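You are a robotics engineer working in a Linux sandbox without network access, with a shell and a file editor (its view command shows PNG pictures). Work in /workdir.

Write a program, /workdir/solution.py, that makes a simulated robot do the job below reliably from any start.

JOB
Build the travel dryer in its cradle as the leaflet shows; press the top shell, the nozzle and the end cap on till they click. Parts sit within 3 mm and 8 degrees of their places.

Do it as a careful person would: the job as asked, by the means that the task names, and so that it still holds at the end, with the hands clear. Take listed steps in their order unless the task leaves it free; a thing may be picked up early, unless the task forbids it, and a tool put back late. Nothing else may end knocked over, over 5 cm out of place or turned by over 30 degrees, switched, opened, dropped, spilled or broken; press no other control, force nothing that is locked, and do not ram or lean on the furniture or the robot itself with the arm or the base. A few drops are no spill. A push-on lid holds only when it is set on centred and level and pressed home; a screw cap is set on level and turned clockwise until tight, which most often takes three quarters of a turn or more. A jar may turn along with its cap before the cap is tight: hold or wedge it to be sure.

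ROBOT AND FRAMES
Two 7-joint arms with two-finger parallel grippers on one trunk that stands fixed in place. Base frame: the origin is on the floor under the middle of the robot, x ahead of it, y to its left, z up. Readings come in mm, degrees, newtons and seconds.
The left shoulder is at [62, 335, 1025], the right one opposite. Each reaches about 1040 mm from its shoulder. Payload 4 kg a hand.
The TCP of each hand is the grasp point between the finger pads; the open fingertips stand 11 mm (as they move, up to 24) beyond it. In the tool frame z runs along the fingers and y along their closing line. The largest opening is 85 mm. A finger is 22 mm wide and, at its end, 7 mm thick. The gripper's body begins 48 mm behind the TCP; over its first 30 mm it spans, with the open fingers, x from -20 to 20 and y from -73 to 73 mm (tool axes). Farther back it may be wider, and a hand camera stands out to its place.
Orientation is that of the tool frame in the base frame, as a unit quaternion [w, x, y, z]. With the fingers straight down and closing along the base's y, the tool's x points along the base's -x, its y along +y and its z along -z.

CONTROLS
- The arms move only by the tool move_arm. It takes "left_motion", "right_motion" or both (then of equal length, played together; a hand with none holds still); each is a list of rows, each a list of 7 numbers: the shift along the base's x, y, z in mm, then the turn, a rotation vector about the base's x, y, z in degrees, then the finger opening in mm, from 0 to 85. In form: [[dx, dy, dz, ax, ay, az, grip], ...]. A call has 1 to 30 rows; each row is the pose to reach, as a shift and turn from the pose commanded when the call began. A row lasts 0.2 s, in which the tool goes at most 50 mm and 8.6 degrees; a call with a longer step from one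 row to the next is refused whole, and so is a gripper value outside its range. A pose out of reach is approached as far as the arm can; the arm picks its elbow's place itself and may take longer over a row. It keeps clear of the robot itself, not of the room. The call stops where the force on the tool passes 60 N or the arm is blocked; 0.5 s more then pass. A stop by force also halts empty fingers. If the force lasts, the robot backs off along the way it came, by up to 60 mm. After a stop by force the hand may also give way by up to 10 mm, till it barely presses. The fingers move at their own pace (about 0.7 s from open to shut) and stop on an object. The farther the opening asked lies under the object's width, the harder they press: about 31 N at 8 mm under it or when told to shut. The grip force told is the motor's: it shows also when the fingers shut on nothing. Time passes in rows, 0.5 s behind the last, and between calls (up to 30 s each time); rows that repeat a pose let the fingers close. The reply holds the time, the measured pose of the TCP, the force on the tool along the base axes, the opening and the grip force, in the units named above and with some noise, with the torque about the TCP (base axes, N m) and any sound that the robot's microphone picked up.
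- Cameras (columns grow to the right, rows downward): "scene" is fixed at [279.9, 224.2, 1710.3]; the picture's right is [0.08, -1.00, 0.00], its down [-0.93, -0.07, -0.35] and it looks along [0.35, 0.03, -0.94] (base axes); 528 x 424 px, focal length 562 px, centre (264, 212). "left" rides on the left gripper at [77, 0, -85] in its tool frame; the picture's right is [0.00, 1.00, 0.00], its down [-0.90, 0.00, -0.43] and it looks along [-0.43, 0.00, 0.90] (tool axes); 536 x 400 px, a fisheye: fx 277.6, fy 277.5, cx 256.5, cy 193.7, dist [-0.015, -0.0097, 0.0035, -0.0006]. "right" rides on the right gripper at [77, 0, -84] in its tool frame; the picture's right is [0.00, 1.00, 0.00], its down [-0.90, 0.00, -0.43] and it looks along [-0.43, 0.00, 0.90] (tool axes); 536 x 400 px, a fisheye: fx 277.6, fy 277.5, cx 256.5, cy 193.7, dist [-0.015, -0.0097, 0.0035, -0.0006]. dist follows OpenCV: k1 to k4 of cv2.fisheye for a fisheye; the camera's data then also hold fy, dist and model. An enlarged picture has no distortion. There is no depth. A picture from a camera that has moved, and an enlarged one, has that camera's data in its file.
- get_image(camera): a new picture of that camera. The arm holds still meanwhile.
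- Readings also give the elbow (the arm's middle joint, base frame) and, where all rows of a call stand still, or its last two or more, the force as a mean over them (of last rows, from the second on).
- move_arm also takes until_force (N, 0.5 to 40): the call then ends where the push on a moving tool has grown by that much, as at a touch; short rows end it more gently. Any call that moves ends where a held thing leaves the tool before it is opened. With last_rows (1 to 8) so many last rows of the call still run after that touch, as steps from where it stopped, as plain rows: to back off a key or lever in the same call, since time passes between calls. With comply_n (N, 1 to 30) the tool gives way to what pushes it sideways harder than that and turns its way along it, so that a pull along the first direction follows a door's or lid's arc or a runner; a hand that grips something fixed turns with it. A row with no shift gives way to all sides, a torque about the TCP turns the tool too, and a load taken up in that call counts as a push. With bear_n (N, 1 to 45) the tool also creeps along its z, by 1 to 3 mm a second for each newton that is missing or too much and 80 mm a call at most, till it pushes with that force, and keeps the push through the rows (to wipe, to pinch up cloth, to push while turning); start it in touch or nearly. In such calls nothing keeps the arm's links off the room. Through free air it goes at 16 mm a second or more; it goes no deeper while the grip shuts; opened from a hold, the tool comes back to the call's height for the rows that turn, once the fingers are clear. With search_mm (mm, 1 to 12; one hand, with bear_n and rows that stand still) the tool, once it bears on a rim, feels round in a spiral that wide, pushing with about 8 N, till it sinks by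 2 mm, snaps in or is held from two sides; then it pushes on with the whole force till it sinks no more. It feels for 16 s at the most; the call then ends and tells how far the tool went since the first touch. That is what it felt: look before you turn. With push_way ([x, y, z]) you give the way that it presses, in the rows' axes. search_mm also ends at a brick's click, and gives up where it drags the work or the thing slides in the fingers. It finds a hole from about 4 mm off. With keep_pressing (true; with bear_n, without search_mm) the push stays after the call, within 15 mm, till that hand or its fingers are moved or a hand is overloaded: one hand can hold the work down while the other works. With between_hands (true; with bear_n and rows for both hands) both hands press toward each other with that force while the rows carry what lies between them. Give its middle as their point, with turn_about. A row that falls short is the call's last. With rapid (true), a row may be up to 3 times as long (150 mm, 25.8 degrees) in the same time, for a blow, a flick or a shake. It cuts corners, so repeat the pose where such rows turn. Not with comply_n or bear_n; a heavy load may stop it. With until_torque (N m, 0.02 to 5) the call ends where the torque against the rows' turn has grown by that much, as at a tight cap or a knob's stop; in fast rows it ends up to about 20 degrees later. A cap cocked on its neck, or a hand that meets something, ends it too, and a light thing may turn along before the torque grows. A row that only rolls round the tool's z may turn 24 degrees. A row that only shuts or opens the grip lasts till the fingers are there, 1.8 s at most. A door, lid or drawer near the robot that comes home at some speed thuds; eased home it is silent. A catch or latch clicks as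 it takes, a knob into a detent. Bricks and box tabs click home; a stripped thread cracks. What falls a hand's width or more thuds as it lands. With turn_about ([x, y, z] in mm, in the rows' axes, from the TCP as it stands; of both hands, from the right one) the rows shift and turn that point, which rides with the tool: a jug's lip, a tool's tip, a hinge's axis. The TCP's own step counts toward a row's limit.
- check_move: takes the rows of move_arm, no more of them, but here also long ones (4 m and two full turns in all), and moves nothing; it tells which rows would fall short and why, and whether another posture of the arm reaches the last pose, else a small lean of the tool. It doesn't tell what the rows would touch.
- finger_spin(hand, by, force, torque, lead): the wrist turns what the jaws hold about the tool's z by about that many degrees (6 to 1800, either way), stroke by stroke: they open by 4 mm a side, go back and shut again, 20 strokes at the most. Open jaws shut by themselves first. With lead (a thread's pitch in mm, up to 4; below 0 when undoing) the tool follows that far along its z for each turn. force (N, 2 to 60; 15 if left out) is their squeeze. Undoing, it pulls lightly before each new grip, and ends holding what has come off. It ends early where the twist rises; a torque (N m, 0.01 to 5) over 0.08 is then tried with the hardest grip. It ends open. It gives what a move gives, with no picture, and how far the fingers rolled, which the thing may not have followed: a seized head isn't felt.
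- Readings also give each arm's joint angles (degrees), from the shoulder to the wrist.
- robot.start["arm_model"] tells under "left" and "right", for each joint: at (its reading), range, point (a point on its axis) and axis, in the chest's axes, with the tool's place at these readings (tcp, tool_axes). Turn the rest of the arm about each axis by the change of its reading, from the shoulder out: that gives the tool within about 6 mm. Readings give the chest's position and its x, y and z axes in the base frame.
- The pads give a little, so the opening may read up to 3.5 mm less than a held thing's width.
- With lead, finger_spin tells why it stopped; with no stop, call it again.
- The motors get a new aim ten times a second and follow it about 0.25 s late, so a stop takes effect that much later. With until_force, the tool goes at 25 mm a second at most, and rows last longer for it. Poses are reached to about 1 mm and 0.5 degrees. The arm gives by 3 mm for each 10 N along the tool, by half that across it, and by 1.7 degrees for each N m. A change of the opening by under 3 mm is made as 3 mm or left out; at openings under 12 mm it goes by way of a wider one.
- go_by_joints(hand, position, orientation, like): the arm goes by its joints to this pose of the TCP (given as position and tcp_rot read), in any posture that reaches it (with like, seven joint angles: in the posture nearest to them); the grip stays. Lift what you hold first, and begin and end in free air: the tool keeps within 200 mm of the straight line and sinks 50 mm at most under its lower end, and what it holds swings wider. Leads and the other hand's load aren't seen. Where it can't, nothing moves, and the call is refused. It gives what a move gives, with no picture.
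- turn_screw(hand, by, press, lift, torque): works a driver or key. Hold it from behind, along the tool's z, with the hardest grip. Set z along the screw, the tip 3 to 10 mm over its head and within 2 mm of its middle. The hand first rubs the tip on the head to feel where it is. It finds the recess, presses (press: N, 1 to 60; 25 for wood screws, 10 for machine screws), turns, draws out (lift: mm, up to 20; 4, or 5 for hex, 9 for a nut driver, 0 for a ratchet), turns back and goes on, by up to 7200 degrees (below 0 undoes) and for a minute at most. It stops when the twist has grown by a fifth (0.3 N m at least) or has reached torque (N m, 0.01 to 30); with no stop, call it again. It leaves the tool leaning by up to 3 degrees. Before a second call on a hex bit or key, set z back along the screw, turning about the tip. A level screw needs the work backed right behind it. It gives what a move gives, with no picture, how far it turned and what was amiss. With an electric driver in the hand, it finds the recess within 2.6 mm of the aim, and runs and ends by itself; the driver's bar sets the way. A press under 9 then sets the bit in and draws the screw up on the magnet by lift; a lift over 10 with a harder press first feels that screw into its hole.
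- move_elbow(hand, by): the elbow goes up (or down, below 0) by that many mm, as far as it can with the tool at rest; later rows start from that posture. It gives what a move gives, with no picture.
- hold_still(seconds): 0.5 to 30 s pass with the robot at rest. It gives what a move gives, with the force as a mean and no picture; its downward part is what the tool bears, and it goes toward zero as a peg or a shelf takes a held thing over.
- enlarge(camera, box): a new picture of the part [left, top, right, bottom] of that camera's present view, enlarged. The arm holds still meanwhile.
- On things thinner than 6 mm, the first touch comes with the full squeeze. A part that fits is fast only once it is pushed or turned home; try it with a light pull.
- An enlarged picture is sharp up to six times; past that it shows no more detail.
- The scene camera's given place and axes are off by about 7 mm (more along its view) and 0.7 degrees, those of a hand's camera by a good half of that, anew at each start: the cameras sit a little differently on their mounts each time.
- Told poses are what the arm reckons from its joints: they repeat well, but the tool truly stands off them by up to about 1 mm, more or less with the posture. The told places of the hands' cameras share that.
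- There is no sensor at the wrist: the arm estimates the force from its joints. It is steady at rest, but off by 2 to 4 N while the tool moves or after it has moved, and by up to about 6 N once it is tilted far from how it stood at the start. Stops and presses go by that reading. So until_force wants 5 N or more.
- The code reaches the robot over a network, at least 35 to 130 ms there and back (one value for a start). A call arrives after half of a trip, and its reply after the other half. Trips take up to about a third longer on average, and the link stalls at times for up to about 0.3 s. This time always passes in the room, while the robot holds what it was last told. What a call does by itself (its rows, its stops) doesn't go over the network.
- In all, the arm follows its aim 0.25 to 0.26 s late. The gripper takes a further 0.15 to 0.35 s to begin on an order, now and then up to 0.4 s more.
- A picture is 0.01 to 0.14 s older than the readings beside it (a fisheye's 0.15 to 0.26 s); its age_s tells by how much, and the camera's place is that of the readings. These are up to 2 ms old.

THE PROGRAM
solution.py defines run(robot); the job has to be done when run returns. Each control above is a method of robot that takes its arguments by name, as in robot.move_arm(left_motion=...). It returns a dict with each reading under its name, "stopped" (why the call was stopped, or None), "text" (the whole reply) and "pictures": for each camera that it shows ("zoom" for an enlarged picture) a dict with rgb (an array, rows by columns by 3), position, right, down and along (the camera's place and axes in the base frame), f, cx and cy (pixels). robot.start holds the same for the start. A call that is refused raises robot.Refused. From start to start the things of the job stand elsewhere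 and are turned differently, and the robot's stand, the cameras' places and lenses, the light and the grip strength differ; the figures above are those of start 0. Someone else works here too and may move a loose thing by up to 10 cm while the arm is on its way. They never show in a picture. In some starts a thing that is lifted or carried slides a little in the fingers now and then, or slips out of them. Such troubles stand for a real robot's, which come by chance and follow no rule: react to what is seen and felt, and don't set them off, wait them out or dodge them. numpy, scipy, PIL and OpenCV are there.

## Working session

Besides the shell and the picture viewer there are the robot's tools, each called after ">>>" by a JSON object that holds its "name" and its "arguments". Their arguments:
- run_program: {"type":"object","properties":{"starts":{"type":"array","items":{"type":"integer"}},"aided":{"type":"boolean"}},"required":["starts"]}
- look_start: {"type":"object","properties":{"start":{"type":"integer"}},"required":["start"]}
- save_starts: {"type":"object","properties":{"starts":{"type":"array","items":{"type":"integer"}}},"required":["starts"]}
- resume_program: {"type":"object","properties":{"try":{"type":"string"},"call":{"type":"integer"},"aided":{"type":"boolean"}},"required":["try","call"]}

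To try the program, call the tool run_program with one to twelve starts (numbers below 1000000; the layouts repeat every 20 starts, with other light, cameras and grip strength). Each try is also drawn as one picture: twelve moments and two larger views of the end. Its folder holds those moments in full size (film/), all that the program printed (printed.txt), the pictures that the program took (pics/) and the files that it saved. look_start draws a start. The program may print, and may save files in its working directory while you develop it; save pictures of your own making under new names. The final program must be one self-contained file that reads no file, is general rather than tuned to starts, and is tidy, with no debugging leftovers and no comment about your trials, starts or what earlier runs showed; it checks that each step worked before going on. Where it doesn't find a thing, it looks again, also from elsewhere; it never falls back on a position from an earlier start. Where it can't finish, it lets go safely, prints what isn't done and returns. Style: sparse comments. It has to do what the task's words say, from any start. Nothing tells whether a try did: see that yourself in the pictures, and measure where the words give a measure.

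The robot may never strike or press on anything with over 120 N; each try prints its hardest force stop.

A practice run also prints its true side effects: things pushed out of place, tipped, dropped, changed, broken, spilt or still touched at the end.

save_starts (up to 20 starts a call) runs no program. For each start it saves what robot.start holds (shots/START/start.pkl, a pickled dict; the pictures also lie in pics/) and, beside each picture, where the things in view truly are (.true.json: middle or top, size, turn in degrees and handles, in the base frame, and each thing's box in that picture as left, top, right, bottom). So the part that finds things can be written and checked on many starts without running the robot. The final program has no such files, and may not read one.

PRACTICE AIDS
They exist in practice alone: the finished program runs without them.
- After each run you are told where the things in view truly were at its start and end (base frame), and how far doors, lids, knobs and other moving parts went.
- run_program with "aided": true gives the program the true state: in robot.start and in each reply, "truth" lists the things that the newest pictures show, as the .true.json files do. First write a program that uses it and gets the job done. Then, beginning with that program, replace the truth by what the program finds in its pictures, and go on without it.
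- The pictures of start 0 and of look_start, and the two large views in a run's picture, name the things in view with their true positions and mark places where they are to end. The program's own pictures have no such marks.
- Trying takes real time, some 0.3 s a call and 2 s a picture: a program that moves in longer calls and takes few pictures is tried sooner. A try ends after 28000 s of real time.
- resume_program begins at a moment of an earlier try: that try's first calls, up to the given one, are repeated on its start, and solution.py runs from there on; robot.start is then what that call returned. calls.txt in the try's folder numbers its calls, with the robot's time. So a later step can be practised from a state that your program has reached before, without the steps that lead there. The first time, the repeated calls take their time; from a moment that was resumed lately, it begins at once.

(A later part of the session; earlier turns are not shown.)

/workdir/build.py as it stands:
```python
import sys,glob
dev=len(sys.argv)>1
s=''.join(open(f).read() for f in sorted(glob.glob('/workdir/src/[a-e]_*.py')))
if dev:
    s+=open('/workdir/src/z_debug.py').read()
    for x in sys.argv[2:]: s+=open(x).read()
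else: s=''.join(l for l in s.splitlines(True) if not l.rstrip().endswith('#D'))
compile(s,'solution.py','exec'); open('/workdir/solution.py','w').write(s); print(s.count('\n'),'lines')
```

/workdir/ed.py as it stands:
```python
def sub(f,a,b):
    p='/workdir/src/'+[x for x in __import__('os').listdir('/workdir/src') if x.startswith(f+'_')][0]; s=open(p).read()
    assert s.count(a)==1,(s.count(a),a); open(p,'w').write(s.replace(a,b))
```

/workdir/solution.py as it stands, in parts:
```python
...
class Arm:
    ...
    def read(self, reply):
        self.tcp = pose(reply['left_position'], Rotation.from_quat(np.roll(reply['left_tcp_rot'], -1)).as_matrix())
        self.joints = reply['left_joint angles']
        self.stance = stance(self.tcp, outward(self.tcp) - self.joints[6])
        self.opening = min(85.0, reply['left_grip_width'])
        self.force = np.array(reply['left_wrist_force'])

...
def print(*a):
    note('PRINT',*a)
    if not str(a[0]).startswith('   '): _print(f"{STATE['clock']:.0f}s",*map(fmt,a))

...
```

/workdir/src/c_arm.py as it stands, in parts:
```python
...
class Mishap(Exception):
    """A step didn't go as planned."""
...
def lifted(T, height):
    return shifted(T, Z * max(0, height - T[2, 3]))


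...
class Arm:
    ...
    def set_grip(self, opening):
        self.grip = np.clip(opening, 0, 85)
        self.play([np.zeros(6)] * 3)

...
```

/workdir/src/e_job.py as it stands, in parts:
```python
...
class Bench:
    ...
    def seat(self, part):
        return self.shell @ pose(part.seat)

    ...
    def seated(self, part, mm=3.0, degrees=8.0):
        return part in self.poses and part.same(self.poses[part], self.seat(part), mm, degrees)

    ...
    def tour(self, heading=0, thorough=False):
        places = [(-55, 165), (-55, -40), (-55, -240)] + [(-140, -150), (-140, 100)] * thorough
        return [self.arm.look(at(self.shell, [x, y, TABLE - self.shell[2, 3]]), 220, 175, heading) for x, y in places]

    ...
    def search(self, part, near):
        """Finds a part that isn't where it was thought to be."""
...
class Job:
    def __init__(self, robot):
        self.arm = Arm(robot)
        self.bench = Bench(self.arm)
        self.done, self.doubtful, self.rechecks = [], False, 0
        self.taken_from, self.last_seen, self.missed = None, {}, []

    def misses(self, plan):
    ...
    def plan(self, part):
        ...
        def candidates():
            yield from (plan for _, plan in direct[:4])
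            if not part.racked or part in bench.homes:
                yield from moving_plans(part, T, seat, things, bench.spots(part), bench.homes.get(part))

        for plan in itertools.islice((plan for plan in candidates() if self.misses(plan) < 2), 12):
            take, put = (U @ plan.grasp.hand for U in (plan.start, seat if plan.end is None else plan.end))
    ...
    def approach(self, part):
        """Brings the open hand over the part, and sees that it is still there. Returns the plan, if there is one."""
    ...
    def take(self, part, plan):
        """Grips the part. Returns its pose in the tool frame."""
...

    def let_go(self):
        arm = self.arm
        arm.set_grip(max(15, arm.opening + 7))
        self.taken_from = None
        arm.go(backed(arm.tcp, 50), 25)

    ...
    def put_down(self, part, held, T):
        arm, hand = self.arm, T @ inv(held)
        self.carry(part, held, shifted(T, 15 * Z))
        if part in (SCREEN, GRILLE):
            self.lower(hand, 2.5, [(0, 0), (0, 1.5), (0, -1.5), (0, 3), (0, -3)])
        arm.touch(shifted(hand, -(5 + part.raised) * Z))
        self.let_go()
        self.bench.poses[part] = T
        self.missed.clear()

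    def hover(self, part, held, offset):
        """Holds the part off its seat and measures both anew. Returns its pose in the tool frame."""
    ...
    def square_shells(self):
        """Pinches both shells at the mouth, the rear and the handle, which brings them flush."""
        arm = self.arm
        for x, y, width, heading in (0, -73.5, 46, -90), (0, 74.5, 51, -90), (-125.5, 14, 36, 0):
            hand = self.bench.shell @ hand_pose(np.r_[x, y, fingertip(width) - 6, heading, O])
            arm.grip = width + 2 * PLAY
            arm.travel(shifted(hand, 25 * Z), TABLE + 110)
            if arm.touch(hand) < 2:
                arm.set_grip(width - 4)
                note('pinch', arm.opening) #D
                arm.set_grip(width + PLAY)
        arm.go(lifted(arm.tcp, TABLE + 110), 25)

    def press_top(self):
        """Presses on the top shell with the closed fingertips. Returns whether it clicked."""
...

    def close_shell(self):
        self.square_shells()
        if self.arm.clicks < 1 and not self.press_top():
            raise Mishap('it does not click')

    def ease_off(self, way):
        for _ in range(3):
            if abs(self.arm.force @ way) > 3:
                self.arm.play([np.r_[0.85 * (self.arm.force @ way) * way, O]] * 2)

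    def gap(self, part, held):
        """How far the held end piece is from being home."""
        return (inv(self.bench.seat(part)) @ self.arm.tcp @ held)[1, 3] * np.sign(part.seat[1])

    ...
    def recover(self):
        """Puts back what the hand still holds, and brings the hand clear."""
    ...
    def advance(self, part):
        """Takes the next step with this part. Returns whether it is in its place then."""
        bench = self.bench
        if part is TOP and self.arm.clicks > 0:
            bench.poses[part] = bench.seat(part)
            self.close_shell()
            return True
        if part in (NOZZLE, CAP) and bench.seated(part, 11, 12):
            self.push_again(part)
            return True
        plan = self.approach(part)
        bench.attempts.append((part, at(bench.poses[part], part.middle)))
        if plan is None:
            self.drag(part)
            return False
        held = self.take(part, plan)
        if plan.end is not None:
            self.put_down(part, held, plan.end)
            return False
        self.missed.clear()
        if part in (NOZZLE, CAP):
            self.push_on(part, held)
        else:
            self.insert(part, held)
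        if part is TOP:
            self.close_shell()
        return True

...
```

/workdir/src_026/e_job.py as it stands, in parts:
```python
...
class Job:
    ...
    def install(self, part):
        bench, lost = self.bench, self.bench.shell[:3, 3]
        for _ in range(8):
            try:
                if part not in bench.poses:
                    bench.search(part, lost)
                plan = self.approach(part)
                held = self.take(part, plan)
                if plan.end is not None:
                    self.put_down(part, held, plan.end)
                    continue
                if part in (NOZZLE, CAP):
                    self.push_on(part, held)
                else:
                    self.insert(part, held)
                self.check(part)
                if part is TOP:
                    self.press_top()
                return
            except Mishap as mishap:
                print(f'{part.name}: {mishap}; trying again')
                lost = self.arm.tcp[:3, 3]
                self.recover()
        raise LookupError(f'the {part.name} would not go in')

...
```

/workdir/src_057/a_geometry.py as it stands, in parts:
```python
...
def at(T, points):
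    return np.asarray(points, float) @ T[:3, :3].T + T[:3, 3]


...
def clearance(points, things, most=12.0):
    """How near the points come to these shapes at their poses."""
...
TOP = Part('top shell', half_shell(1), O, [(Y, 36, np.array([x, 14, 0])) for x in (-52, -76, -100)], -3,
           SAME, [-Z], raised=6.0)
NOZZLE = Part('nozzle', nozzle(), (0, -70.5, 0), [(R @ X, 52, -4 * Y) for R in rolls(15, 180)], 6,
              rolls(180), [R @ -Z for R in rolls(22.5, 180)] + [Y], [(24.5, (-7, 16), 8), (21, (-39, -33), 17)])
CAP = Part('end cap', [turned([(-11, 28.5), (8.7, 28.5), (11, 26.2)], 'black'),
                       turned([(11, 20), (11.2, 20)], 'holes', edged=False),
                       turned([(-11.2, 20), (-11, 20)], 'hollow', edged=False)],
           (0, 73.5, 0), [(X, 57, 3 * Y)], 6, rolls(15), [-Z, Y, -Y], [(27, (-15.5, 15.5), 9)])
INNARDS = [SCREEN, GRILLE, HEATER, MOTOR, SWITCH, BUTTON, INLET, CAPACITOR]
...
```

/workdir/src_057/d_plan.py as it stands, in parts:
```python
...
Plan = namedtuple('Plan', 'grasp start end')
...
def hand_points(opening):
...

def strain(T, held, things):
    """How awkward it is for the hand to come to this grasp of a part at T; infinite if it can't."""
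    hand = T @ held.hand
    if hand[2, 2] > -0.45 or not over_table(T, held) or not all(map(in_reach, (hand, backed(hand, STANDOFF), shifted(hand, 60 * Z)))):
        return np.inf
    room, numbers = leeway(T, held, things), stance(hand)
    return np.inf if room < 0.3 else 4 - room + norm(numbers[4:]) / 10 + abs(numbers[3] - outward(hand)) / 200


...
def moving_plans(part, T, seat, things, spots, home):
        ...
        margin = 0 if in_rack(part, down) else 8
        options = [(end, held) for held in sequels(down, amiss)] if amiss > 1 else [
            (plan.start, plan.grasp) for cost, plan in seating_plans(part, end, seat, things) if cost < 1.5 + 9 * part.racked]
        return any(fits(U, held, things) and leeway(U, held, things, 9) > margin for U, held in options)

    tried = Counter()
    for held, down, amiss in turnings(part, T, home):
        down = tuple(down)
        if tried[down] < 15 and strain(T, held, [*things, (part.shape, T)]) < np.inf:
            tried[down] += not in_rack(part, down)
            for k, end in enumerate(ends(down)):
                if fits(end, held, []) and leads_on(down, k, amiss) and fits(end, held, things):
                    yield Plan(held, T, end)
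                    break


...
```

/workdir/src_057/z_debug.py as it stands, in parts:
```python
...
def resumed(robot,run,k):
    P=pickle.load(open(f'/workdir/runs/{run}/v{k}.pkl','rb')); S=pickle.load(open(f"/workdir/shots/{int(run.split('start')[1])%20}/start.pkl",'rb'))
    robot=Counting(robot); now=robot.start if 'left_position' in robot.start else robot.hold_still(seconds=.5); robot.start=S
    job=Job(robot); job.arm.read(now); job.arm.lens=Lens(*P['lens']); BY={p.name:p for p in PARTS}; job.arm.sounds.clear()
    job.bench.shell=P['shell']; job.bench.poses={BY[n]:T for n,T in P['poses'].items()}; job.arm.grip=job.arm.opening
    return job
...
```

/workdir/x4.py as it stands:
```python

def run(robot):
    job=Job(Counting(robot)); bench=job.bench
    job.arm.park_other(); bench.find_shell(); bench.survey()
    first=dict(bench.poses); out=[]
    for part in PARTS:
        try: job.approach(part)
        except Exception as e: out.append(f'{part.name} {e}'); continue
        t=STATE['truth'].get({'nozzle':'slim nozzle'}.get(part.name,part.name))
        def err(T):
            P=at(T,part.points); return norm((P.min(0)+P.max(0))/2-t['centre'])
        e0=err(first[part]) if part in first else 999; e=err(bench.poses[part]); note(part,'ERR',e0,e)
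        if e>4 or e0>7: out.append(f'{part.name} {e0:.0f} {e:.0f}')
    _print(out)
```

View /workdir/runs/062_start305/film.png

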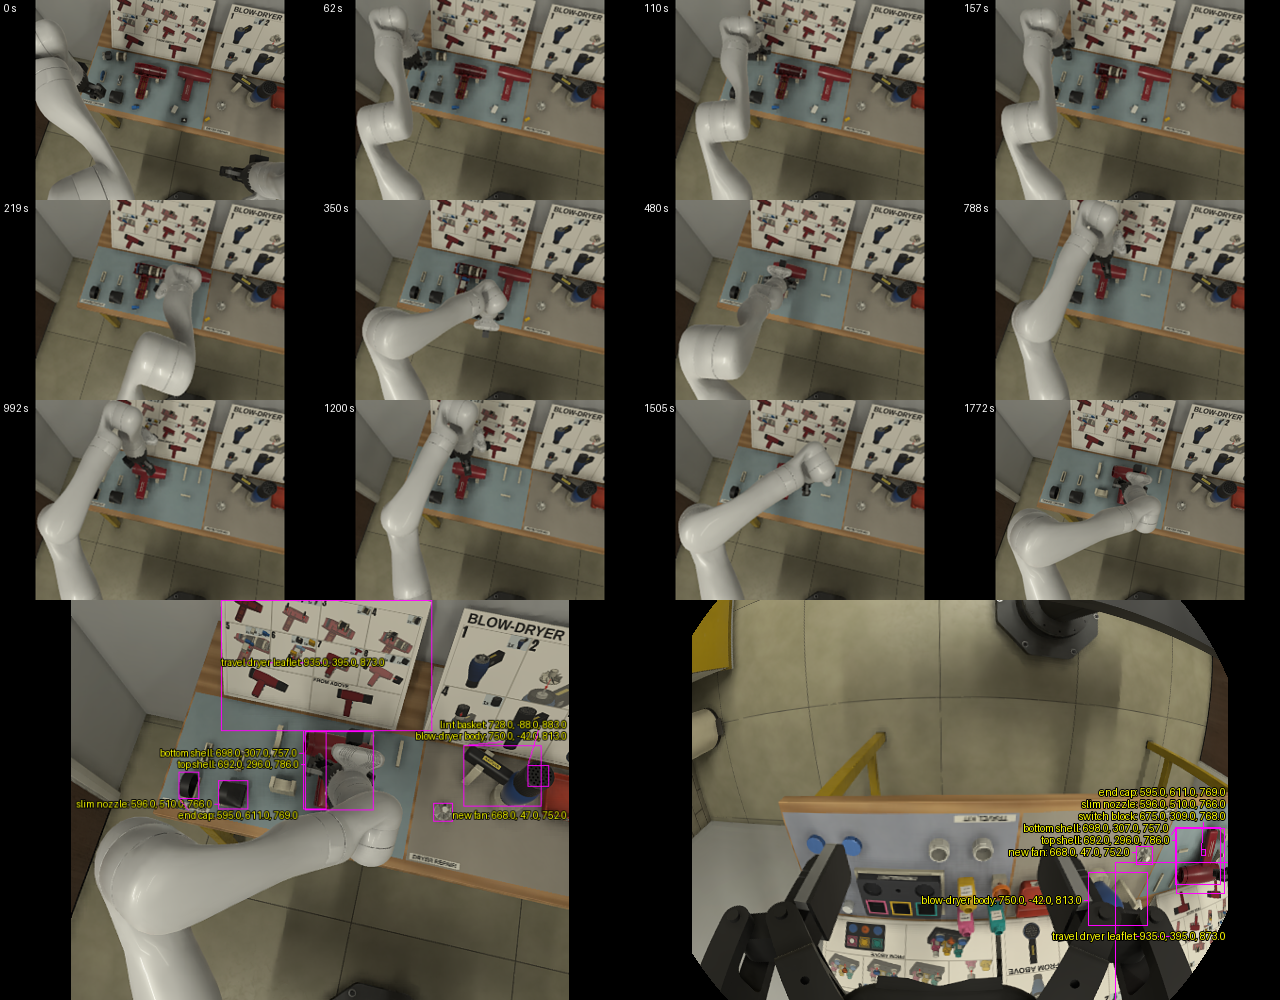

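```bash
cd /workdir && sed -n 284,306p runs/062_start305/calls.txt; awk '$1+0>=800' runs/062_start305/log.txt | grep -E "take|grip|drag|PRINT|!" | cut -c1-220; grep -h pinch runs/0[4-6]*_*/log.txt | awk '{printf "%s ", $5} END {print ""}' | tr ' ' '\n' | sort -n | uniq -c | tr '\n' ';'
```

```text
284 417.4 s move_arm
285 418.8 s move_arm
286 418.8 s enlarge
287 422.2 s move_arm
288 423.2 s move_arm
289 424.9 s move_arm
290 426.7 s move_arm
291 428.2 s move_arm
292 429.4 s move_arm
293 430.9 s move_arm
294 431.9 s move_arm
295 433.4 s move_arm
296 435.2 s move_arm
297 436.7 s move_arm
298 437.9 s move_arm
299 441.0 s move_arm
300 442.0 s move_arm
301 443.7 s move_arm
302 445.1 s move_arm
303 446.2 s move_arm
304 447.0 s move_arm
305 448.0 s move_arm
306 448.9 s move_arm
998s c435 p103 top shell take [696.1 401.0 794.4 8.7 17.0 -12.0 0.00] put [662.9 230.0 769.8 30.0 7.5 -13.0 0.00] 36 False
1021s c441 p103 PRINT top shell: the fingers met something on their way down; trying again
1023s c444 p103 top shell take [696.1 401.0 794.4 8.7 17.0 -12.0 0.00] put [662.9 230.0 769.8 30.0 7.5 -13.0 0.00] 36 False
1204s c483 p120 top shell drag [706.6 344.1 814.2 -0.00 -0.00 -45.0 0.00] [6.9 -39.4 0.00]
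1272s c498 p124 top shell drag [719.5 386.8 829.7 -0.00 0.00 -0.00 0.00] [-6.9 -39.4 0.00]
1512s c545 p144 PRINT top shell: the hand has no way to take it; trying again
1618s c569 p154 top shell drag [719.7 383.1 830.1 90.0 0.00 -0.00 0.00] [6.9 -39.4 0.00]
1669s c579 p156 top shell take [692.1 312.9 791.9 3.9 13.8 -3.8 0.00] put [722.7 209.1 766.0 60.0 -6.5 3.8 0.00] 36 False
1702s c583 p157 top shell take [691.2 311.9 788.4 3.6 16.3 -5.0 0.00] put [722.7 209.1 766.0 60.0 -6.5 3.8 0.00] 36 False
1712s c586 p157 top shell grip 39.6 [0.31 0.58 -0.18]
1713s c587 p157 PRINT top shell: it is not between the fingers as it should be; trying again
1716s c590 p157 top shell take [691.2 311.9 788.4 3.6 16.3 -5.0 0.00] put [722.7 209.1 766.0 60.0 -6.5 3.8 0.00] 36 False
1718s c594 p158 top shell take [691.4 310.5 788.4 5.0 16.3 -4.7 0.00] put [722.7 209.1 766.0 60.0 -6.5 3.8 0.00] 36 False
1730s c599 p158 top shell grip 39.6 [0.29 0.55 -1.0]
1731s c600 p158 PRINT top shell: it is not between the fingers as it should be; trying again
1734s c603 p158 top shell take [687.4 310.0 788.8 0.69 17.3 -35.1 0.00] put [720.7 205.8 767.3 60.0 19.5 -11.3 0.00] 36 False
1737s c607 p159 top shell take [691.7 309.9 789.1 1.9 17.9 -35.0 0.00] put [720.7 205.8 767.3 60.0 19.5 -11.3 0.00] 36 False
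1749s c612 p159 top shell grip 39.6 [0.40 -0.40 -0.20]
1751s c613 p159 PRINT top shell: it is not between the fingers as it should be; trying again
1753s c616 p159 top shell take [691.7 309.9 789.1 1.9 17.9 -35.0 0.00] put [720.7 205.8 767.3 60.0 19.5 -11.3 0.00] 36 False
1756s c620 p160 top shell take [691.6 310.4 789.3 2.2 18.2 -35.1 0.00] put [720.7 205.8 767.3 60.0 19.5 -11.3 0.00] 36 False
1768s c625 p160 top shell grip 39.6 [-0.65 0.42 0.38]
1769s c626 p160 PRINT top shell: it is not between the fingers as it should be; trying again
1769s c626 p160 PRINT Giving up: the top shell will not go into its place. Not done: top shell, nozzle, end cap
      1 ;      1 35.8;      9 35.9;     24 36.0;      4 36.1;      3 46.2;      6 46.3;     24 46.4;      6 46.5;     12 51.1;     22 51.2;      5 51.3;      1 51.8;
```

```bash
cd /workdir && grep -h -B3 -A2 "not between" runs/062_start30[3578]/log.txt | grep -v "top shell" | cut -c1-200; grep -h " grip " runs/062*/log.txt | awk '{print $4,$(NF-3)}' | sort | uniq -c | tr '\n' ';'
```

```text
266s c184 p37 capacitor take [593.3 9.5 776.7 -103.0 0.00 -0.00 0.00] put [642.9 306.1 810.6 -0.01 0.00 -0.00 0.00] 22 True
272s c188 p37 capacitor grip 12.9 [-0.60 -0.13 -0.15]
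272s c189 p38 capacitor in hand 0.27 [-3.9 0.00 -0.00]
274s c190 p38 PRINT capacitor: it is not between the fingers as it should be; trying again
277s c193 p38 capacitor take [593.3 9.5 776.7 -103.0 0.00 -0.00 0.00] put [642.9 306.1 810.6 -0.01 0.00 -0.00 0.00] 22 True
278s c195 p39 capacitor glance [0.05] T[593.6 13.6 750.5][0.00 -0.00 89.9]
--
269s c188 p33 cord inlet take [564.1 197.2 776.6 -174.0 0.00 -0.00 0.00] put [618.2 406.1 810.5 -0.09 0.00 -0.00 0.00] 24 True
277s c193 p33 cord inlet grip 14.4 [-0.26 -0.09 0.14]
277s c194 p34 cord inlet in hand 0.15 [-1.9 -0.54 -0.00]
279s c195 p34 PRINT cord inlet: it is not between the fingers as it should be; trying again
281s c198 p34 cord inlet take [564.1 197.2 776.6 -174.0 0.00 -0.00 0.00] put [618.2 406.1 810.5 -0.09 0.00 -0.00 0.00] 24 True
282s c200 p35 cord inlet glance [0.00] T[563.8 197.6 750.5][0.00 -0.00 -175.6]
--
--
--
186s c121 p27 switch block take [571.8 76.0 774.9 52.5 -0.00 0.00 0.00] put [671.3 256.9 808.8 89.8 0.00 -0.00 0.00] 34 True
194s c126 p27 switch block grip 24.8 [-0.16 -0.36 0.56]
194s c127 p28 switch block in hand 0.21 [0.24 1.1 0.00]
196s c128 p28 PRINT switch block: it is not between the fingers as it should be; trying again
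198s c131 p28 switch block take [571.8 76.0 774.9 52.5 -0.00 0.00 0.00] put [671.3 256.9 808.8 89.8 0.00 -0.00 0.00] 34 True
199s c133 p29 switch block glance [0.01] T[569.8 76.0 750.5][-0.00 -0.00 -38.0]
      1 capacitor 12.0;      1 capacitor 12.9;      1 capacitor 21.8;      1 capacitor 21.9;      9 capacitor 22.0;      1 capacitor 22.1;      1 cold 32.3;     20 cold 32.4;      2 cold 32.5;      1 cord 14.4;      1 cord 16.0;      1 cord 23.9;      9 cord 24.0;      4 cord 24.1;      2 cord 24.2;      1 end 57.1;      9 end 57.2;      1 end 57.3;      1 fan 38.2;      4 fan 38.4;      1 fan 38.5;     16 fan 40.0;      1 fan 40.2;     12 heater 40.0;      1 heater 40.2;      1 heater 43.9;      2 heater 44.0;      2 intake 4.7;      6 intake 4.8;      2 intake 4.9;      2 intake 5.2;      1 mouth 4.7;      5 mouth 4.8;      2 mouth 4.9;      1 mouth 5.1;      2 mouth 5.2;      1 mouth 5.3;      1 nozzle 52.6;      1 nozzle 52.7;      7 nozzle 52.8;      2 nozzle 52.9;      1 switch 24.8;      1 switch 33.8;      2 switch 33.9;      7 switch 34.0;      3 switch 34.1;      2 top 35.9;      8 top 36.0;      2 top 36.1;      1 top 38.9;      5 top 39.6;
```

```bash
cd /workdir && python3 - <<'E'
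from ed import sub
sub('e','(-125.5, 14, 36, 0)','(-127.5, 14, 36, 0)')
sub('e','''    def let_go(self):
        arm = self.arm
        arm.set_grip(max(15, arm.opening + 7))
        self.taken_from = None
''','''    def let_go(self, part, T):
        arm = self.arm
        arm.set_grip(max(15, arm.opening + 7))
        self.taken_from, self.bench.poses[part] = None, T
''')
sub('e','''        self.let_go()
        self.bench.poses[part] = T
        self.missed.clear()
''','''        self.let_go(part, T)
        self.missed.clear()
''')
sub('e','''        self.let_go()
        view = arm.view(at(bench.shell, 0.5 * np.array(part.seat) + [-20, 0, 10]), 95)
        if part in INNARDS:
            bench.poses[part] = bench.seat(part)
''','''        self.let_go(part, bench.seat(part))
        view = arm.view(at(bench.shell, 0.5 * np.array(part.seat) + [-20, 0, 10]), 95)
        if part in INNARDS:
''')
sub('e','''        self.let_go()
        self.bench.poses[part] = self.bench.seat(part)
''','''        self.let_go(part, self.bench.seat(part))
''')
sub('e','''                self.let_go()
                self.bench.poses[part] = T
''','''                self.let_go(part, T)
''')
sub('e','''    def close_shell(self):
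        self.square_shells()
        if self.arm.clicks < 1 and not self.press_top():
            raise Mishap('it does not click')
''','''    def close_shell(self):
        self.bench.poses[TOP] = self.bench.seat(TOP)
        self.square_shells()
        if self.arm.clicks < 1 and not self.press_top():
            self.lift_top()
            raise Mishap('it does not click')

    def lift_top(self):
        """Lays the top shell back where it was, so that what is under it can be seen to."""
        grasp, home, _ = self.plans[TOP]
        start = lifted(self.bench.poses[TOP], self.bench.shell[2, 3] + 2)
        self.put_down(TOP, self.take(TOP, Plan(grasp, start, home)), home)
''')
sub('e','''        if part is TOP and self.arm.clicks > 0:
            bench.poses[part] = bench.seat(part)
            self.close_shell()
            return True
''','''        if part not in bench.poses:
            bench.search(part, self.last_seen.get(part))
        if part is TOP and (self.arm.clicks > 0 or bench.seated(part, 7, 7)):
            self.close_shell()
            return True
        if part is TOP and part in self.plans and bench.seated(part, 20, 20):
            self.lift_top()
            return False
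''')
E
grep -n "def approach" -A24 src/e_job.py; grep -n "def advance" -A36 src/e_job.py
```

```text
276:    def approach(self, part):
277-        """Brings the open hand over the part, and sees that it is still there. Returns the plan, if there is one."""
278-        bench, arm = self.bench, self.arm
279-        located = part not in bench.poses
280-        if located:
281-            bench.search(part, self.last_seen.get(part))
282-        plan = self.plan(part)
283-        for _ in range(3):
284-            if plan is not None:
285-                arm.grip = min(85, plan.grasp.width + PLAY)
286-                arm.travel(backed(plan.start @ plan.grasp.hand, STANDOFF))
287-            if plan is None or (located and not bench.laid_out(part)) or not bench.glance(part):
288-                if located:
289-                    break
290-                bench.locate(part)
291-                located = True
292-            plan = self.plan(part)
293-            if plan is not None:
294-                left = inv(arm.tcp) @ backed(plan.start @ plan.grasp.hand, STANDOFF)
295-                if norm(left[:3, 3]) < 25 and norm(rotvec(left)) < 25:
296-                    break
297-        return plan
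298-
299-    def drag(self, part):
300-        """Draws a part that can't be gripped where it lies into the open."""
565:    def advance(self, part):
566-        """Takes the next step with this part. Returns whether it is in its place then."""
567-        bench = self.bench
568-        if part not in bench.poses:
569-            bench.search(part, self.last_seen.get(part))
570-        if part is TOP and (self.arm.clicks > 0 or bench.seated(part, 7, 7)):
571-            self.close_shell()
572-            return True
573-        if part is TOP and part in self.plans and bench.seated(part, 20, 20):
574-            self.lift_top()
575-            return False
576-        if part in (NOZZLE, CAP) and bench.seated(part, 11, 12):
577-            self.push_again(part)
578-            return True
579-        plan = self.approach(part)
580-        bench.attempts.append((part, at(bench.poses[part], part.middle)))
581-        if plan is None:
582-            self.drag(part)
583-            return False
584-        held = self.take(part, plan)
585-        if plan.end is not None:
586-            self.put_down(part, held, plan.end)
587-            return False
588-        self.missed.clear()
589-        if part in (NOZZLE, CAP):
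590-            self.push_on(part, held)
591-        else:
592-            self.insert(part, held)
593-        if part is TOP:
594-            self.close_shell()
595-        return True
596-
597-    def run(self):
598-        bench, troubled, steps = self.bench, False, Counter()
599-        self.arm.park_other()
600-        self.arm.straighten()
601-        while todo := [part for part in PARTS if part not in self.done]:
```

```bash
cd /workdir && python3 - <<'E'
from ed import sub
sub('e','''        if self.arm.clicks < 1 and not self.press_top():
            self.lift_top()
            raise Mishap('it does not click')

    def lift_top(self):
        """Lays the top shell back where it was, so that what is under it can be seen to."""
        grasp, home, _ = self.plans[TOP]
        start = lifted(self.bench.poses[TOP], self.bench.shell[2, 3] + 2)
        self.put_down(TOP, self.take(TOP, Plan(grasp, start, home)), home)
''','''        self.jammed = self.arm.clicks < 1 and not self.press_top()
        if self.jammed:
            raise Mishap('it does not click')
''')
sub('e','''        if part not in bench.poses:
            bench.search(part, self.last_seen.get(part))
        if part is TOP and (self.arm.clicks > 0 or bench.seated(part, 7, 7)):
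            self.close_shell()
            return True
        if part is TOP and part in self.plans and bench.seated(part, 20, 20):
            self.lift_top()
            return False
''','''        lost = part not in bench.poses
        if lost:
            bench.search(part, self.last_seen.get(part))
        if part is TOP and (self.arm.clicks > 0 or bench.seated(part, 7, 7) and not self.jammed):
            self.close_shell()
            return True
''')
sub('e','plan = self.approach(part)\n','plan = self.approach(part, lost)\n')
sub('e','''        self.missed.clear()
        if part in (NOZZLE, CAP):
            self.push_on''','''        self.missed.clear()
        self.plans[part] = plan
        if part in (NOZZLE, CAP):
            self.push_on''')
sub('e','def approach(self, part):','def approach(self, part, located):')
sub('e','''        located = part not in bench.poses
        if located:
            bench.search(part, self.last_seen.get(part))
        plan = self.plan(part)
''','''        plan = self.plan(part)
''')
sub('e','''            yield from (plan for _, plan in direct[:4])
''','''            yield from (plan for _, plan in direct[:4])
            if part is TOP and part in self.plans and bench.seated(part, 20, 20):
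                # It goes back the way it came, held well above the seam, so that what is under it can be seen to.
                yield Plan(self.plans[part].grasp, lifted(T, seat[2, 3] + 2), self.plans[part].start)
''')
sub('e','''        self.done, self.doubtful, self.rechecks = [], False, 0
        self.taken_from, self.last_seen, self.missed = None, {}, []
''','''        self.done, self.doubtful, self.jammed, self.rechecks = [], False, False, 0
        self.taken_from, self.last_seen, self.plans, self.missed = None, {}, {}, []
''')
sub('d','''def strain(T, held, things):''','''def pinches(T, held, things):
    """Whether the fingers would shut on one of these things as well."""
    return clearance(at(T @ held.hand, hand_points(round(held.width) - 2)), things) < -0.5


def strain(T, held, things):''')
sub('d',"if tried[down] < 15 and strain(T, held, [*things, (part.shape, T)]) < np.inf:","if tried[down] < 15 and strain(T, held, [*things, (part.shape, T)]) < np.inf and not pinches(T, held, things):")
E
sed -i 's/try: job.approach(part)/try: job.approach(part,False)/' x4.py
cat tp.py | head -60
cat > x5.py <<'E'

def run(robot):
    job=resumed(robot,'062_start305',50); bench=job.bench; job.done=list(INNARDS)
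    bench.views=bench.tour(); bench.first_views=bench.views; bench.first_poses=dict(bench.poses)
    job.arm.park_other=job.arm.straighten=lambda:None
    press0=job.press_top; n=[0]
    def press():
        n[0]+=1
        return False if n[0]==1 else press0()
    job.press_top=press
    job.run(); job.recover()
E
python3 build.py dev x5.py
```

```text
import sys,time,json
exec(open('dev.py').read())
rng=np.random.default_rng(int(sys.argv[1]))
class FA:
    stance=np.zeros(7)
    def can_follow(s,ps): return all(map(in_reach,ps))
runs=['041_start3','041_start5','041_start36','041_start22','041_start28','041_start34']
stats=Counter()
for it in range(int(sys.argv[2])):
    run=runs[it%6]; v=V(run,7); job=Job.__new__(Job); job.arm=FA(); job.missed=[]; b=job.bench=Bench(job.arm); b.shell=v.shell; b.poses=dict(V(run,5).poses or V(run,6).poses or v.poses); b.views=[V(run,k) for k in (1,3,4)]
    for p in list(b.poses): b.remember(p,b.poses[p])
    part=PARTS[rng.integers(11)] if len(sys.argv)<4 else [SCREEN,GRILLE,NOZZLE,CAP][rng.integers(4)]
    if part is TOP or part not in b.poses: continue
    for p in PARTS[:PARTS.index(part)]: b.poses[p]=b.seat(p)
    p0=b.poses[part][:3,3]; down=part.alike[rng.integers(len(part.alike))]@part.downs[rng.integers(len(part.downs))]
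    for _ in range(200):
        place=p0+(b.seat(part)[:3,3]-p0)*rng.random()+rng.normal(0,25,3)
        T=part.resting(down,rng.random()*360,place)
        if clearance(at(T,part.cloud),b.obstacles(part))>0.5 and clearance(np.array([T[:3,3]+Z*z for z in range(0,50,4)]),b.things(part))>0: break
    else: continue
    b.poses[part]=T; out=[]; t=time.time(); c=clearance(at(T,part.cloud),b.obstacles(part),60)
    for step in range(8):
        plan=job.plan(part)
        if plan is None:
            d=next(drag_plans(part,b.poses[part],b.obstacles(part)),None)
            if d is None: out.append('STUCK'); break
            out.append('drag'); b.poses[part]=shifted(b.poses[part],d[1])
        elif plan.end is None: out.append('seat'); break
        else: out.append('move'); b.poses[part]=plan.end
    stats[len(out),out[-1]]+=1
    if len(out)>3 or out[-1]!='seat' or 'drag' in out or time.time()-t>15: print(run,part.name,down.round(1),at(inv(b.shell),T[:3,3]).round(),round(c),' '.join(out),round(time.time()-t),'s',flush=True)
print(stats)
1800 lines
```

>>> {"name": "resume_program", "arguments": {"try": "062_start305", "call": 267, "aided": true}}

```text
start 305: the program ran to its end; ended at 637 s after 175 calls; force stops 0; side effects: none; picture: runs/063_start305/film.png
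truly, at the start (base frame, mm): heater middle [794.0, 542.0, 760.0], turned -171.0 degrees; fan motor middle [784.0, 610.0, 760.0], turned -96.0 degrees; mouth grille middle [682.0, 520.0, 761.0], turned 0.0 degrees; intake screen middle [682.0, 600.0, 764.0], turned 0.0 degrees; cold shot button middle [573.0, 418.0, 750.0], turned -72.0 degrees; switch block middle [604.0, 254.0, 750.0], turned 74.0 degrees; capacitor middle [590.0, 100.0, 750.0], turned 131.0 degrees; cord inlet middle [565.0, 197.0, 750.0], turned 96.0 degrees; top shell middle [734.0, 195.0, 763.0], turned -92.0 degrees; slim nozzle middle [596.0, 510.0, 766.0], turned 90.0 degrees; end cap middle [595.0, 611.0, 769.0], turned 180.0 degrees; bottom shell middle [690.0, 393.0, 771.0], turned -90.0 degrees; filter cap middle [728.0, -88.0, 884.0], turned -25.0 degrees; lint basket middle [728.0, -88.0, 883.0], turned -90.0 degrees; new fan middle [668.0, 47.0, 752.0], turned -90.0 degrees; blow-dryer body middle [750.0, -42.0, 813.0], turned -25.0 degrees
truly, at the end (base frame, mm): heater middle [744.0, 372.0, 786.0], turned -94.0 degrees; fan motor middle [744.0, 418.0, 786.0], turned -93.0 degrees; mouth grille middle [743.0, 339.0, 786.0], turned -1.0 degrees; intake screen middle [743.0, 446.0, 786.0], turned -9.0 degrees; cold shot button middle [700.0, 400.0, 785.0], turned -90.0 degrees; switch block middle [671.0, 400.0, 785.0], turned -90.0 degrees; capacitor middle [641.0, 406.0, 785.0], turned 90.0 degrees; cord inlet middle [619.0, 406.0, 785.0], turned -90.0 degrees; top shell middle [690.0, 392.0, 801.0], turned -90.0 degrees; slim nozzle middle [743.0, 306.0, 785.0], turned -179.0 degrees; end cap middle [743.0, 466.0, 786.0], turned 179.0 degrees; bottom shell middle [690.0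, 392.0, 771.0], turned -90.0 degrees; travel dryer leaflet middle [935.0, 395.0, 873.0], turned -90.0 degrees; new fan middle [668.0, 47.0, 752.0], turned -90.0 degrees
455s top shell: it does not click; trying again
```

```bash
cd /workdir && cut -c1-200 runs/063_start305/log.txt | grep -v -E " push | pull " 
```

```text
402s c7 p3 top shell take [736.4 206.0 772.7 -2.1 0.06 -0.38 0.00] put [691.8 406.5 811.4 -0.20 0.00 -0.00 0.00] 36 True
405s c10 p4 top shell glance [0.78 0.44 0.34] T[788.1 192.3 748.1][-0.21 -0.83 -2.2]
405s c11 p4 top shell take [736.3 208.4 773.4 -2.2 -0.22 -0.83 0.00] put [691.8 406.5 811.4 -0.20 0.00 -0.00 0.00] 36 True
415s c16 p4 top shell grip 36.0 [-0.04 -0.23 -0.40]
415s c17 p5 top shell in hand 0.71 [-1.1 -0.28 0.44]
419s c20 p6 top shell slid 0.04 0.81
423s c24 p6 short [2.2 [0 0]] [0.41 0.29 1.7] [0.10 2.7 2.4]
426s c27 p7 top shell sits 0.77 [0.27 0.51 2.5] [-0.20 -0.63 -0.21] TRUE [690, 393, 802] -91 0
434s c31 p7 pinch 46.4
442s c37 p7 pinch 51.1
452s c43 p7 pinch 36.0
455s c45 p7 PRINT top shell: it does not click; trying again
457s c48 p7 top shell take [691.8 406.5 813.4 -0.20 0.00 -0.00 0.00] put [736.3 208.4 773.4 -2.2 -0.22 -0.83 0.00] 36 False
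458s c50 p8 top shell glance [0.00] T[738.9 390.2 747.8][-0.43 -0.65 0.08]
466s c54 p10 top shell examine [718.1 402.0 800.5] [0.91 0.79 0.79 0.40] T[743.9 392.6 785.9][0.34 -1.0 -0.16] TRUE [690, 393, 802] -90 0
466s c55 p10 top shell take [691.5 406.5 812.6 -0.16 0.34 -1.0 0.00] put [736.3 208.4 773.4 -2.2 -0.22 -0.83 0.00] 36 False
490s c61 p10 top shell grip 36.0 [-0.35 0.25 -0.30]
503s c70 p11 refit 0.95 T[744.1 392.1 785.3][0.00 -0.00 -0.26]
503s c70 p11 intake screen sits 0.84 [0.02 0.09 0.02] [1.6 0.05 -0.27] TRUE [743, 447, 786] 1 90
503s c70 p11 mouth grille sits 0.72 [-0.05 -0.67 -0.00] [-2.2 0.16 0.50] TRUE [743, 340, 786] 0 90
503s c70 p11 heater sits 0.91 [-0.24 0.33 0.12] [0.10 0.95 0.29] TRUE [743, 372, 786] 82 90
503s c70 p11 fan motor sits 0.69 [0.60 -0.22 0.03] [2.3 -1.2 -1.3] TRUE [743, 419, 786] -89 90
503s c70 p11 switch block sits 0.83 [0.94 -0.52 0.06] [-1.9 0.41 0.14] TRUE [672, 401, 785] -90 0
503s c70 p11 cold shot button sits 0.86 [0.45 0.47 -0.10] [1.4 0.83 -1.7] TRUE [700, 401, 785] -91 0
503s c70 p11 cord inlet sits 0.56 [2.1 -0.60 -0.10] [0.36 0.69 -0.65] TRUE [619, 407, 785] -90 0
503s c70 p11 capacitor sits 0.95 [-0.60 -0.53 0.04] [0.27 0.79 0.21] TRUE [641, 406, 785] 90 0
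503s c71 p11 top shell take [736.3 208.4 773.4 -2.2 -0.22 -0.83 0.00] put [692.0 406.4 811.4 -0.23 0.00 -0.00 0.00] 36 True
507s c74 p12 top shell glance [0.78 0.39] T[789.0 191.6 748.1][-0.12 -0.88 -3.3]
507s c75 p12 top shell take [737.5 208.6 773.5 -3.3 -0.14 -0.87 0.00] put [692.0 406.4 811.4 -0.23 0.00 -0.00 0.00] 36 True
517s c80 p12 top shell grip 36.0 [0.17 0.04 0.35]
517s c81 p13 top shell in hand 0.56 [-1.0 0.04 1.4]
521s c84 p14 top shell slid 1.3 0.64
526s c88 p14 short [2.0 [0 0]] [1.1 0.00 1.5] [1.3 2.3 2.5]
529s c91 p15 top shell sits 0.76 [-0.78 0.71 0.78] [-0.06 -0.54 1.4] TRUE [690, 392, 802] -89 0
537s c95 p15 pinch 46.4
545s c101 p15 pinch 51.1
556s c107 p15 pinch 36.0
566s c113 p15   ! None : snap [702.1 406.3 823.3 -0.11] 0.00 
566s c113 p15 pressed 32 [0.14 -0.06 -0.23] [0.60 2.4 32.5] [snap]
569s c116 p15 nozzle take [598.9 520.2 780.8 -89.8 0.00 -0.00 0.00] put [743.6 317.7 800.1 -90.2 0.00 -0.00 0.00] 52 True
574s c120 p16 nozzle glance [0.94 0.59 0.56] T[596.7 523.9 765.8][0.84 -0.10 -0.23]
574s c121 p16 nozzle take [596.7 519.9 780.8 -90.2 0.00 -0.00 0.00] put [743.6 317.7 800.1 -90.2 0.00 -0.00 0.00] 52 True
582s c126 p16 nozzle grip 52.9 [0.39 0.17 -0.34]
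582s c127 p17 nozzle in hand 0.93 [-0.17 0.01 0.00]
588s c131 p18 nozzle slid 0.07 0.85
592s c134 p18 nozzle enter 0 0 8.8 [3.4 -4.9 -2.0]
597s c141 p18   ! None : snap [747.4 322.4 804.3 -87.7] 52.9 
602s c146 p18 end cap take [597.8 614.2 782.2 88.2 0.00 -0.00 0.00] put [744.2 468.7 799.0 89.8 0.00 -0.00 0.00] 57 True
611s c151 p19 end cap glance [0.88 0.74 0.68] T[595.4 611.1 768.0][-0.59 0.01 0.16]
611s c152 p19 end cap take [595.4 614.1 782.2 90.2 0.00 -0.00 0.00] put [744.2 468.7 799.0 89.8 0.00 -0.00 0.00] 57 True
617s c155 p19 end cap grip 57.2 [-0.08 0.35 -0.76]
617s c156 p20 end cap in hand 0.80 [-0.72 -0.05 0.00]
621s c159 p21 end cap slid 0.31 0.85
624s c162 p21 end cap enter 0 0 4.9 [1.0 2.7 -1.3]
630s c169 p21   ! None : snap [743.9 469.3 800.1 89.8] 57.2 
```

```bash
cd /workdir && nproc && sed -i 's/job.missed=\[\];/job.missed=[]; job.plans={};/' tp.py && (for s in 11 12 13; do timeout 550 python3 tp.py $s 40 > /tmp/tp$s.txt 2>&1 & done; timeout 550 python3 tp.py 14 25 r > /tmp/tp14.txt 2>&1; wait; cat /tmp/tp1[1-4].txt)
```

```text
2
041_start3 mouth grille [0. 1. 0.] [-72.  49. -43.] 1 drag move move seat 23 s
041_start22 mouth grille [ 0. -1. -0.] [-14. -75. -43.] 5 drag move seat 13 s
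041_start22 cord inlet [-1.  0.  0.] [-67.  33. -37.] 10 drag move move seat 12 s
Counter({(2, 'seat'): 13, (1, 'seat'): 11, (3, 'seat'): 8, (4, 'seat'): 2})
041_start22 cord inlet [-1.  0.  0.] [-65. -19. -37.] 12 drag move move seat 10 s
Counter({(2, 'seat'): 17, (3, 'seat'): 9, (1, 'seat'): 8, (4, 'seat'): 1})
041_start5 nozzle [0. 1. 0.] [  27. -101.  -35.] 2 move move seat 39 s
041_start36 nozzle [0.7 0.  0.7] [-73.  68. -19.] 5 move move seat 38 s
041_start22 cord inlet [ 0. -1.  0.] [-75. -18. -33.] 10 drag move seat 10 s
041_start36 nozzle [1. 0. 0.] [-86.  76. -18.] 5 move move seat 19 s
041_start22 cord inlet [ 0.  0. -1.] [ 39.  15. -35.] 8 STUCK 5 s
041_start22 switch block [ 0.  0. -1.] [-54.  -7. -35.] 10 drag seat 4 s
Counter({(2, 'seat'): 22, (3, 'seat'): 9, (1, 'seat'): 4, (1, 'STUCK'): 1})
041_start5 mouth grille [0. 1. 0.] [-75.  77. -43.] 13 move move seat 16 s
041_start36 nozzle [ 0.9  0.  -0.4] [-89.  79. -19.] 6 move move seat 27 s
041_start34 mouth grille [0. 1. 0.] [-70. -39. -43.] 8 drag move seat 18 s
041_start22 mouth grille [-0. -1. -0.] [-63.  45. -43.] 1 drag move seat 17 s
Counter({(1, 'seat'): 10, (2, 'seat'): 10, (3, 'seat'): 5})
```

```bash
cd /workdir && for d in runs/0[3-6]*_*; do [ -f $d/log.txt ] || continue; grep -q "will drop" $d/log.txt && continue; grep PRINT $d/log.txt | grep -v "check:" | sed 's/.*PRINT //' | sort -u ; done | sort | uniq -c | sort -rn; ls -d runs/0[3-6]*_* | wc -l
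```

```text
      2 top shell: the fingers met something on their way down; trying again
      2 top shell: it slipped from the fingers; trying again
      2 Giving up: the top shell will not go into its place. Not done: top shell, nozzle, end cap
      1 top shell: the hand has no way to take it; trying again
      1 top shell: it is not between the fingers as it should be; trying again
      1 top shell: it does not click; trying again
      1 switch block: it slipped from the fingers; trying again
      1 switch block: it is not between the fingers as it should be; trying again
      1 nozzle: it does not click; trying again
      1 nozzle: it does not click onto the barrel; trying again
      1 mouth grille: it does not go into its place; trying again
      1 fan motor: it slipped from the fingers; trying again
      1 end cap: its pose is not clear; trying again
      1 end cap: it slipped from the fingers; trying again
      1 end cap: it does not sit in its place; trying again
      1 end cap: it does not click; trying again
      1 cord inlet: it is not between the fingers as it should be; trying again
      1 cold shot button: it slipped from the fingers; trying again
      1 capacitor: it slipped from the fingers; trying again
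      1 capacitor: it is not between the fingers as it should be; trying again
      1 Giving up: the cold shot button will not go into its place. Not done: cold shot button, cord inlet, capacitor, top shell, nozzle, end cap
93
```

```bash
cd /workdir && python3 build.py && awk 'length>120 {print FILENAME": "FNR": "length}' solution.py | wc -l; awk 'length>125 {print FNR": "length}' solution.py | tr '\n' ' '; python3 -m pyflakes solution.py 2>&1 | head; python3 - <<'E'
import ast,re,collections
s=open('/workdir/solution.py').read()
t=ast.parse(s)
words=collections.Counter(re.findall(r'[A-Za-z_]\w*',s))
for n in ast.walk(t):
    if isinstance(n,(ast.FunctionDef,ast.ClassDef)) and words[n.name]<2: print('unused def',n.name)
    if isinstance(n,ast.FunctionDef):
        st={x.id for x in ast.walk(n) if isinstance(x,ast.Name) and isinstance(x.ctx,ast.Store)}|{a.arg for a in n.args.args}
        ld={x.id for x in ast.walk(n) if isinstance(x,ast.Name) and isinstance(x.ctx,ast.Load)}
        u=st-ld-{'_','self'}
        if u: print(n.name,u)
print([w for w,c in words.items() if c==1 and w.isupper()])
E
```

```text
1712 lines
21
284: 130 666: 126 946: 134 955: 127 986: 135 1061: 126 1230: 126 1247: 126 
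python3.13: No module named pyflakes
push_again {'arm'}
['CV_32F', 'BORDER_REPLICATE', 'INTER_AREA']
```

```bash
cd /workdir && for d in runs/*_*; do [ -f $d/printed.txt ] || continue; grep -q "will drop" $d/log.txt 2>/dev/null && continue; grep -E "not between|slipped" $d/printed.txt | sed -E "s/^[0-9]+s //; s/; trying again//; s|^|${d#runs/} |" | sort -u; done | cut -c1-110; ls runs | wc -l
```

```text
026_start1 heater: it slipped from the fingers
026_start2 fan motor: it slipped from the fingers
026_start5 capacitor: it slipped from the fingers
035_start0 end cap: it slipped from the fingers
041_start27 top shell: it slipped from the fingers
041_start36 cold shot button: it slipped from the fingers
041_start5 capacitor: it slipped from the fingers
062_start301 switch block: it slipped from the fingers
062_start303 capacitor: it is not between the fingers as it should be
062_start305 cord inlet: it is not between the fingers as it should be
062_start305 top shell: it is not between the fingers as it should be
062_start305 top shell: it slipped from the fingers
062_start307 fan motor: it slipped from the fingers
062_start307 switch block: it is not between the fingers as it should be
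134
```

```bash
cd /workdir && for f in src/[a-e]_*.py; do awk -v f=$f 'length>120 && !/#D$/ {print substr(f,5,1)":"FNR": "$0}' $f; done
```

```text
a:284:                             Solid([[x, y, z] for x, y in ((-5.6, 0), (4.4, -5.9), (4.4, 5.9)) for z in (10.55, 10.65)], 'white')],
a:322:     boxes = [((-20, 20), (-71, 71), (-90, -48)), ((-45, 45), (-45, 45), (-200, -85)), ((45, 100), (-30, 30), (-130, -72))]
b:80:         """The direction of the picture's edges, as cosine and sine of the doubled angle, fading where they are faint."""
b:196:             change = np.linalg.solve(A.T @ (A * robust[:, None]) + np.diag(prior), A.T @ (offset * robust) - prior * total)
b:250:     """Pixels at which something like the part has appeared since an earlier view from the same place, with how plainly."""
b:257:     changed = np.clip(norm(change / np.float32([0.45, 0.05, 0.05])) - 0.7, 0, 1) * earlier.inside(earlier.project(places))
b:338:         places = [p for p in blobs(view, part, at(middle, part.middle)[2]) if allowed(p) and not view.hidden(p[None], others)]
c:49:     """A pose that points the fingers at a place, slanting to the camera's side, and leaning as far as the reach needs."""
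c:163:         self.read(self.call('move_arm', right_motion=[[*map(float, shift * k / 16), 0, 0, 0, 85] for k in range(1, 17)]))
d:50:     if hand[2, 2] > -0.45 or not over_table(T, held) or not all(map(in_reach, (hand, backed(hand, STANDOFF), shifted(hand, 60 * Z)))):
d:59:             for line, width, middle in part.jaws if line @ part.jaws[0][0] > 0.999 for sign in (1, -1) for pitch in (0, 6, -6)]
d:90:                 (sign * R @ line, R @ rot(line * angle) @ first, width, R @ middle, min(rank, 2)) for angle in np.arange(0, 360, 7.5)])
d:152:             if (len(found) < 6 and left < amiss - 1 and over_table(start, held) and over_table(lying(part, side, home), held)
d:161:         if clearance(at(end, part.cloud), [thing for thing in things if not (in_rack(part, down) and thing[1] is home)]) < 2:
d:165:             (plan.start, plan.grasp) for cost, plan in seating_plans(part, end, seat, things) if cost < 1.5 + 9 * part.racked]
e:127:         sides = sorted([(-65, 0), (65, 0), (-150, 22), (150, 22), (-105, 24), (105, 24), (-60, 26), (60, 26)], key=hiddenness)
e:144:         found += [Sighting(0.87 * sure, part, T) for sure, _, T in free if supported(part, T, self.things(part, hollow=True))]
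e:148:         found = sorted((Sighting(sure * self.trust(part, T), part, T) for sure, _, T in found), key=lambda seen: -seen.sure)
e:155:             return [(at(seen.pose, part.middle), 25, 1) for seen in leads if seen.part is part and seen.sure > least][:3]
e:229:         mat = np.max([view.sample(view.stuff['mat'], points) * view.inside(view.project(points)) for view in self.views], 0)
e:495:         for dx, dz in (0, 0), (0, 1.3), (0, -1.3), (1.3, 0), (-1.3, 0), (1.2, 1.8), (-1.2, 1.8), (1.2, -1.8), (-1.2, -1.8):
```

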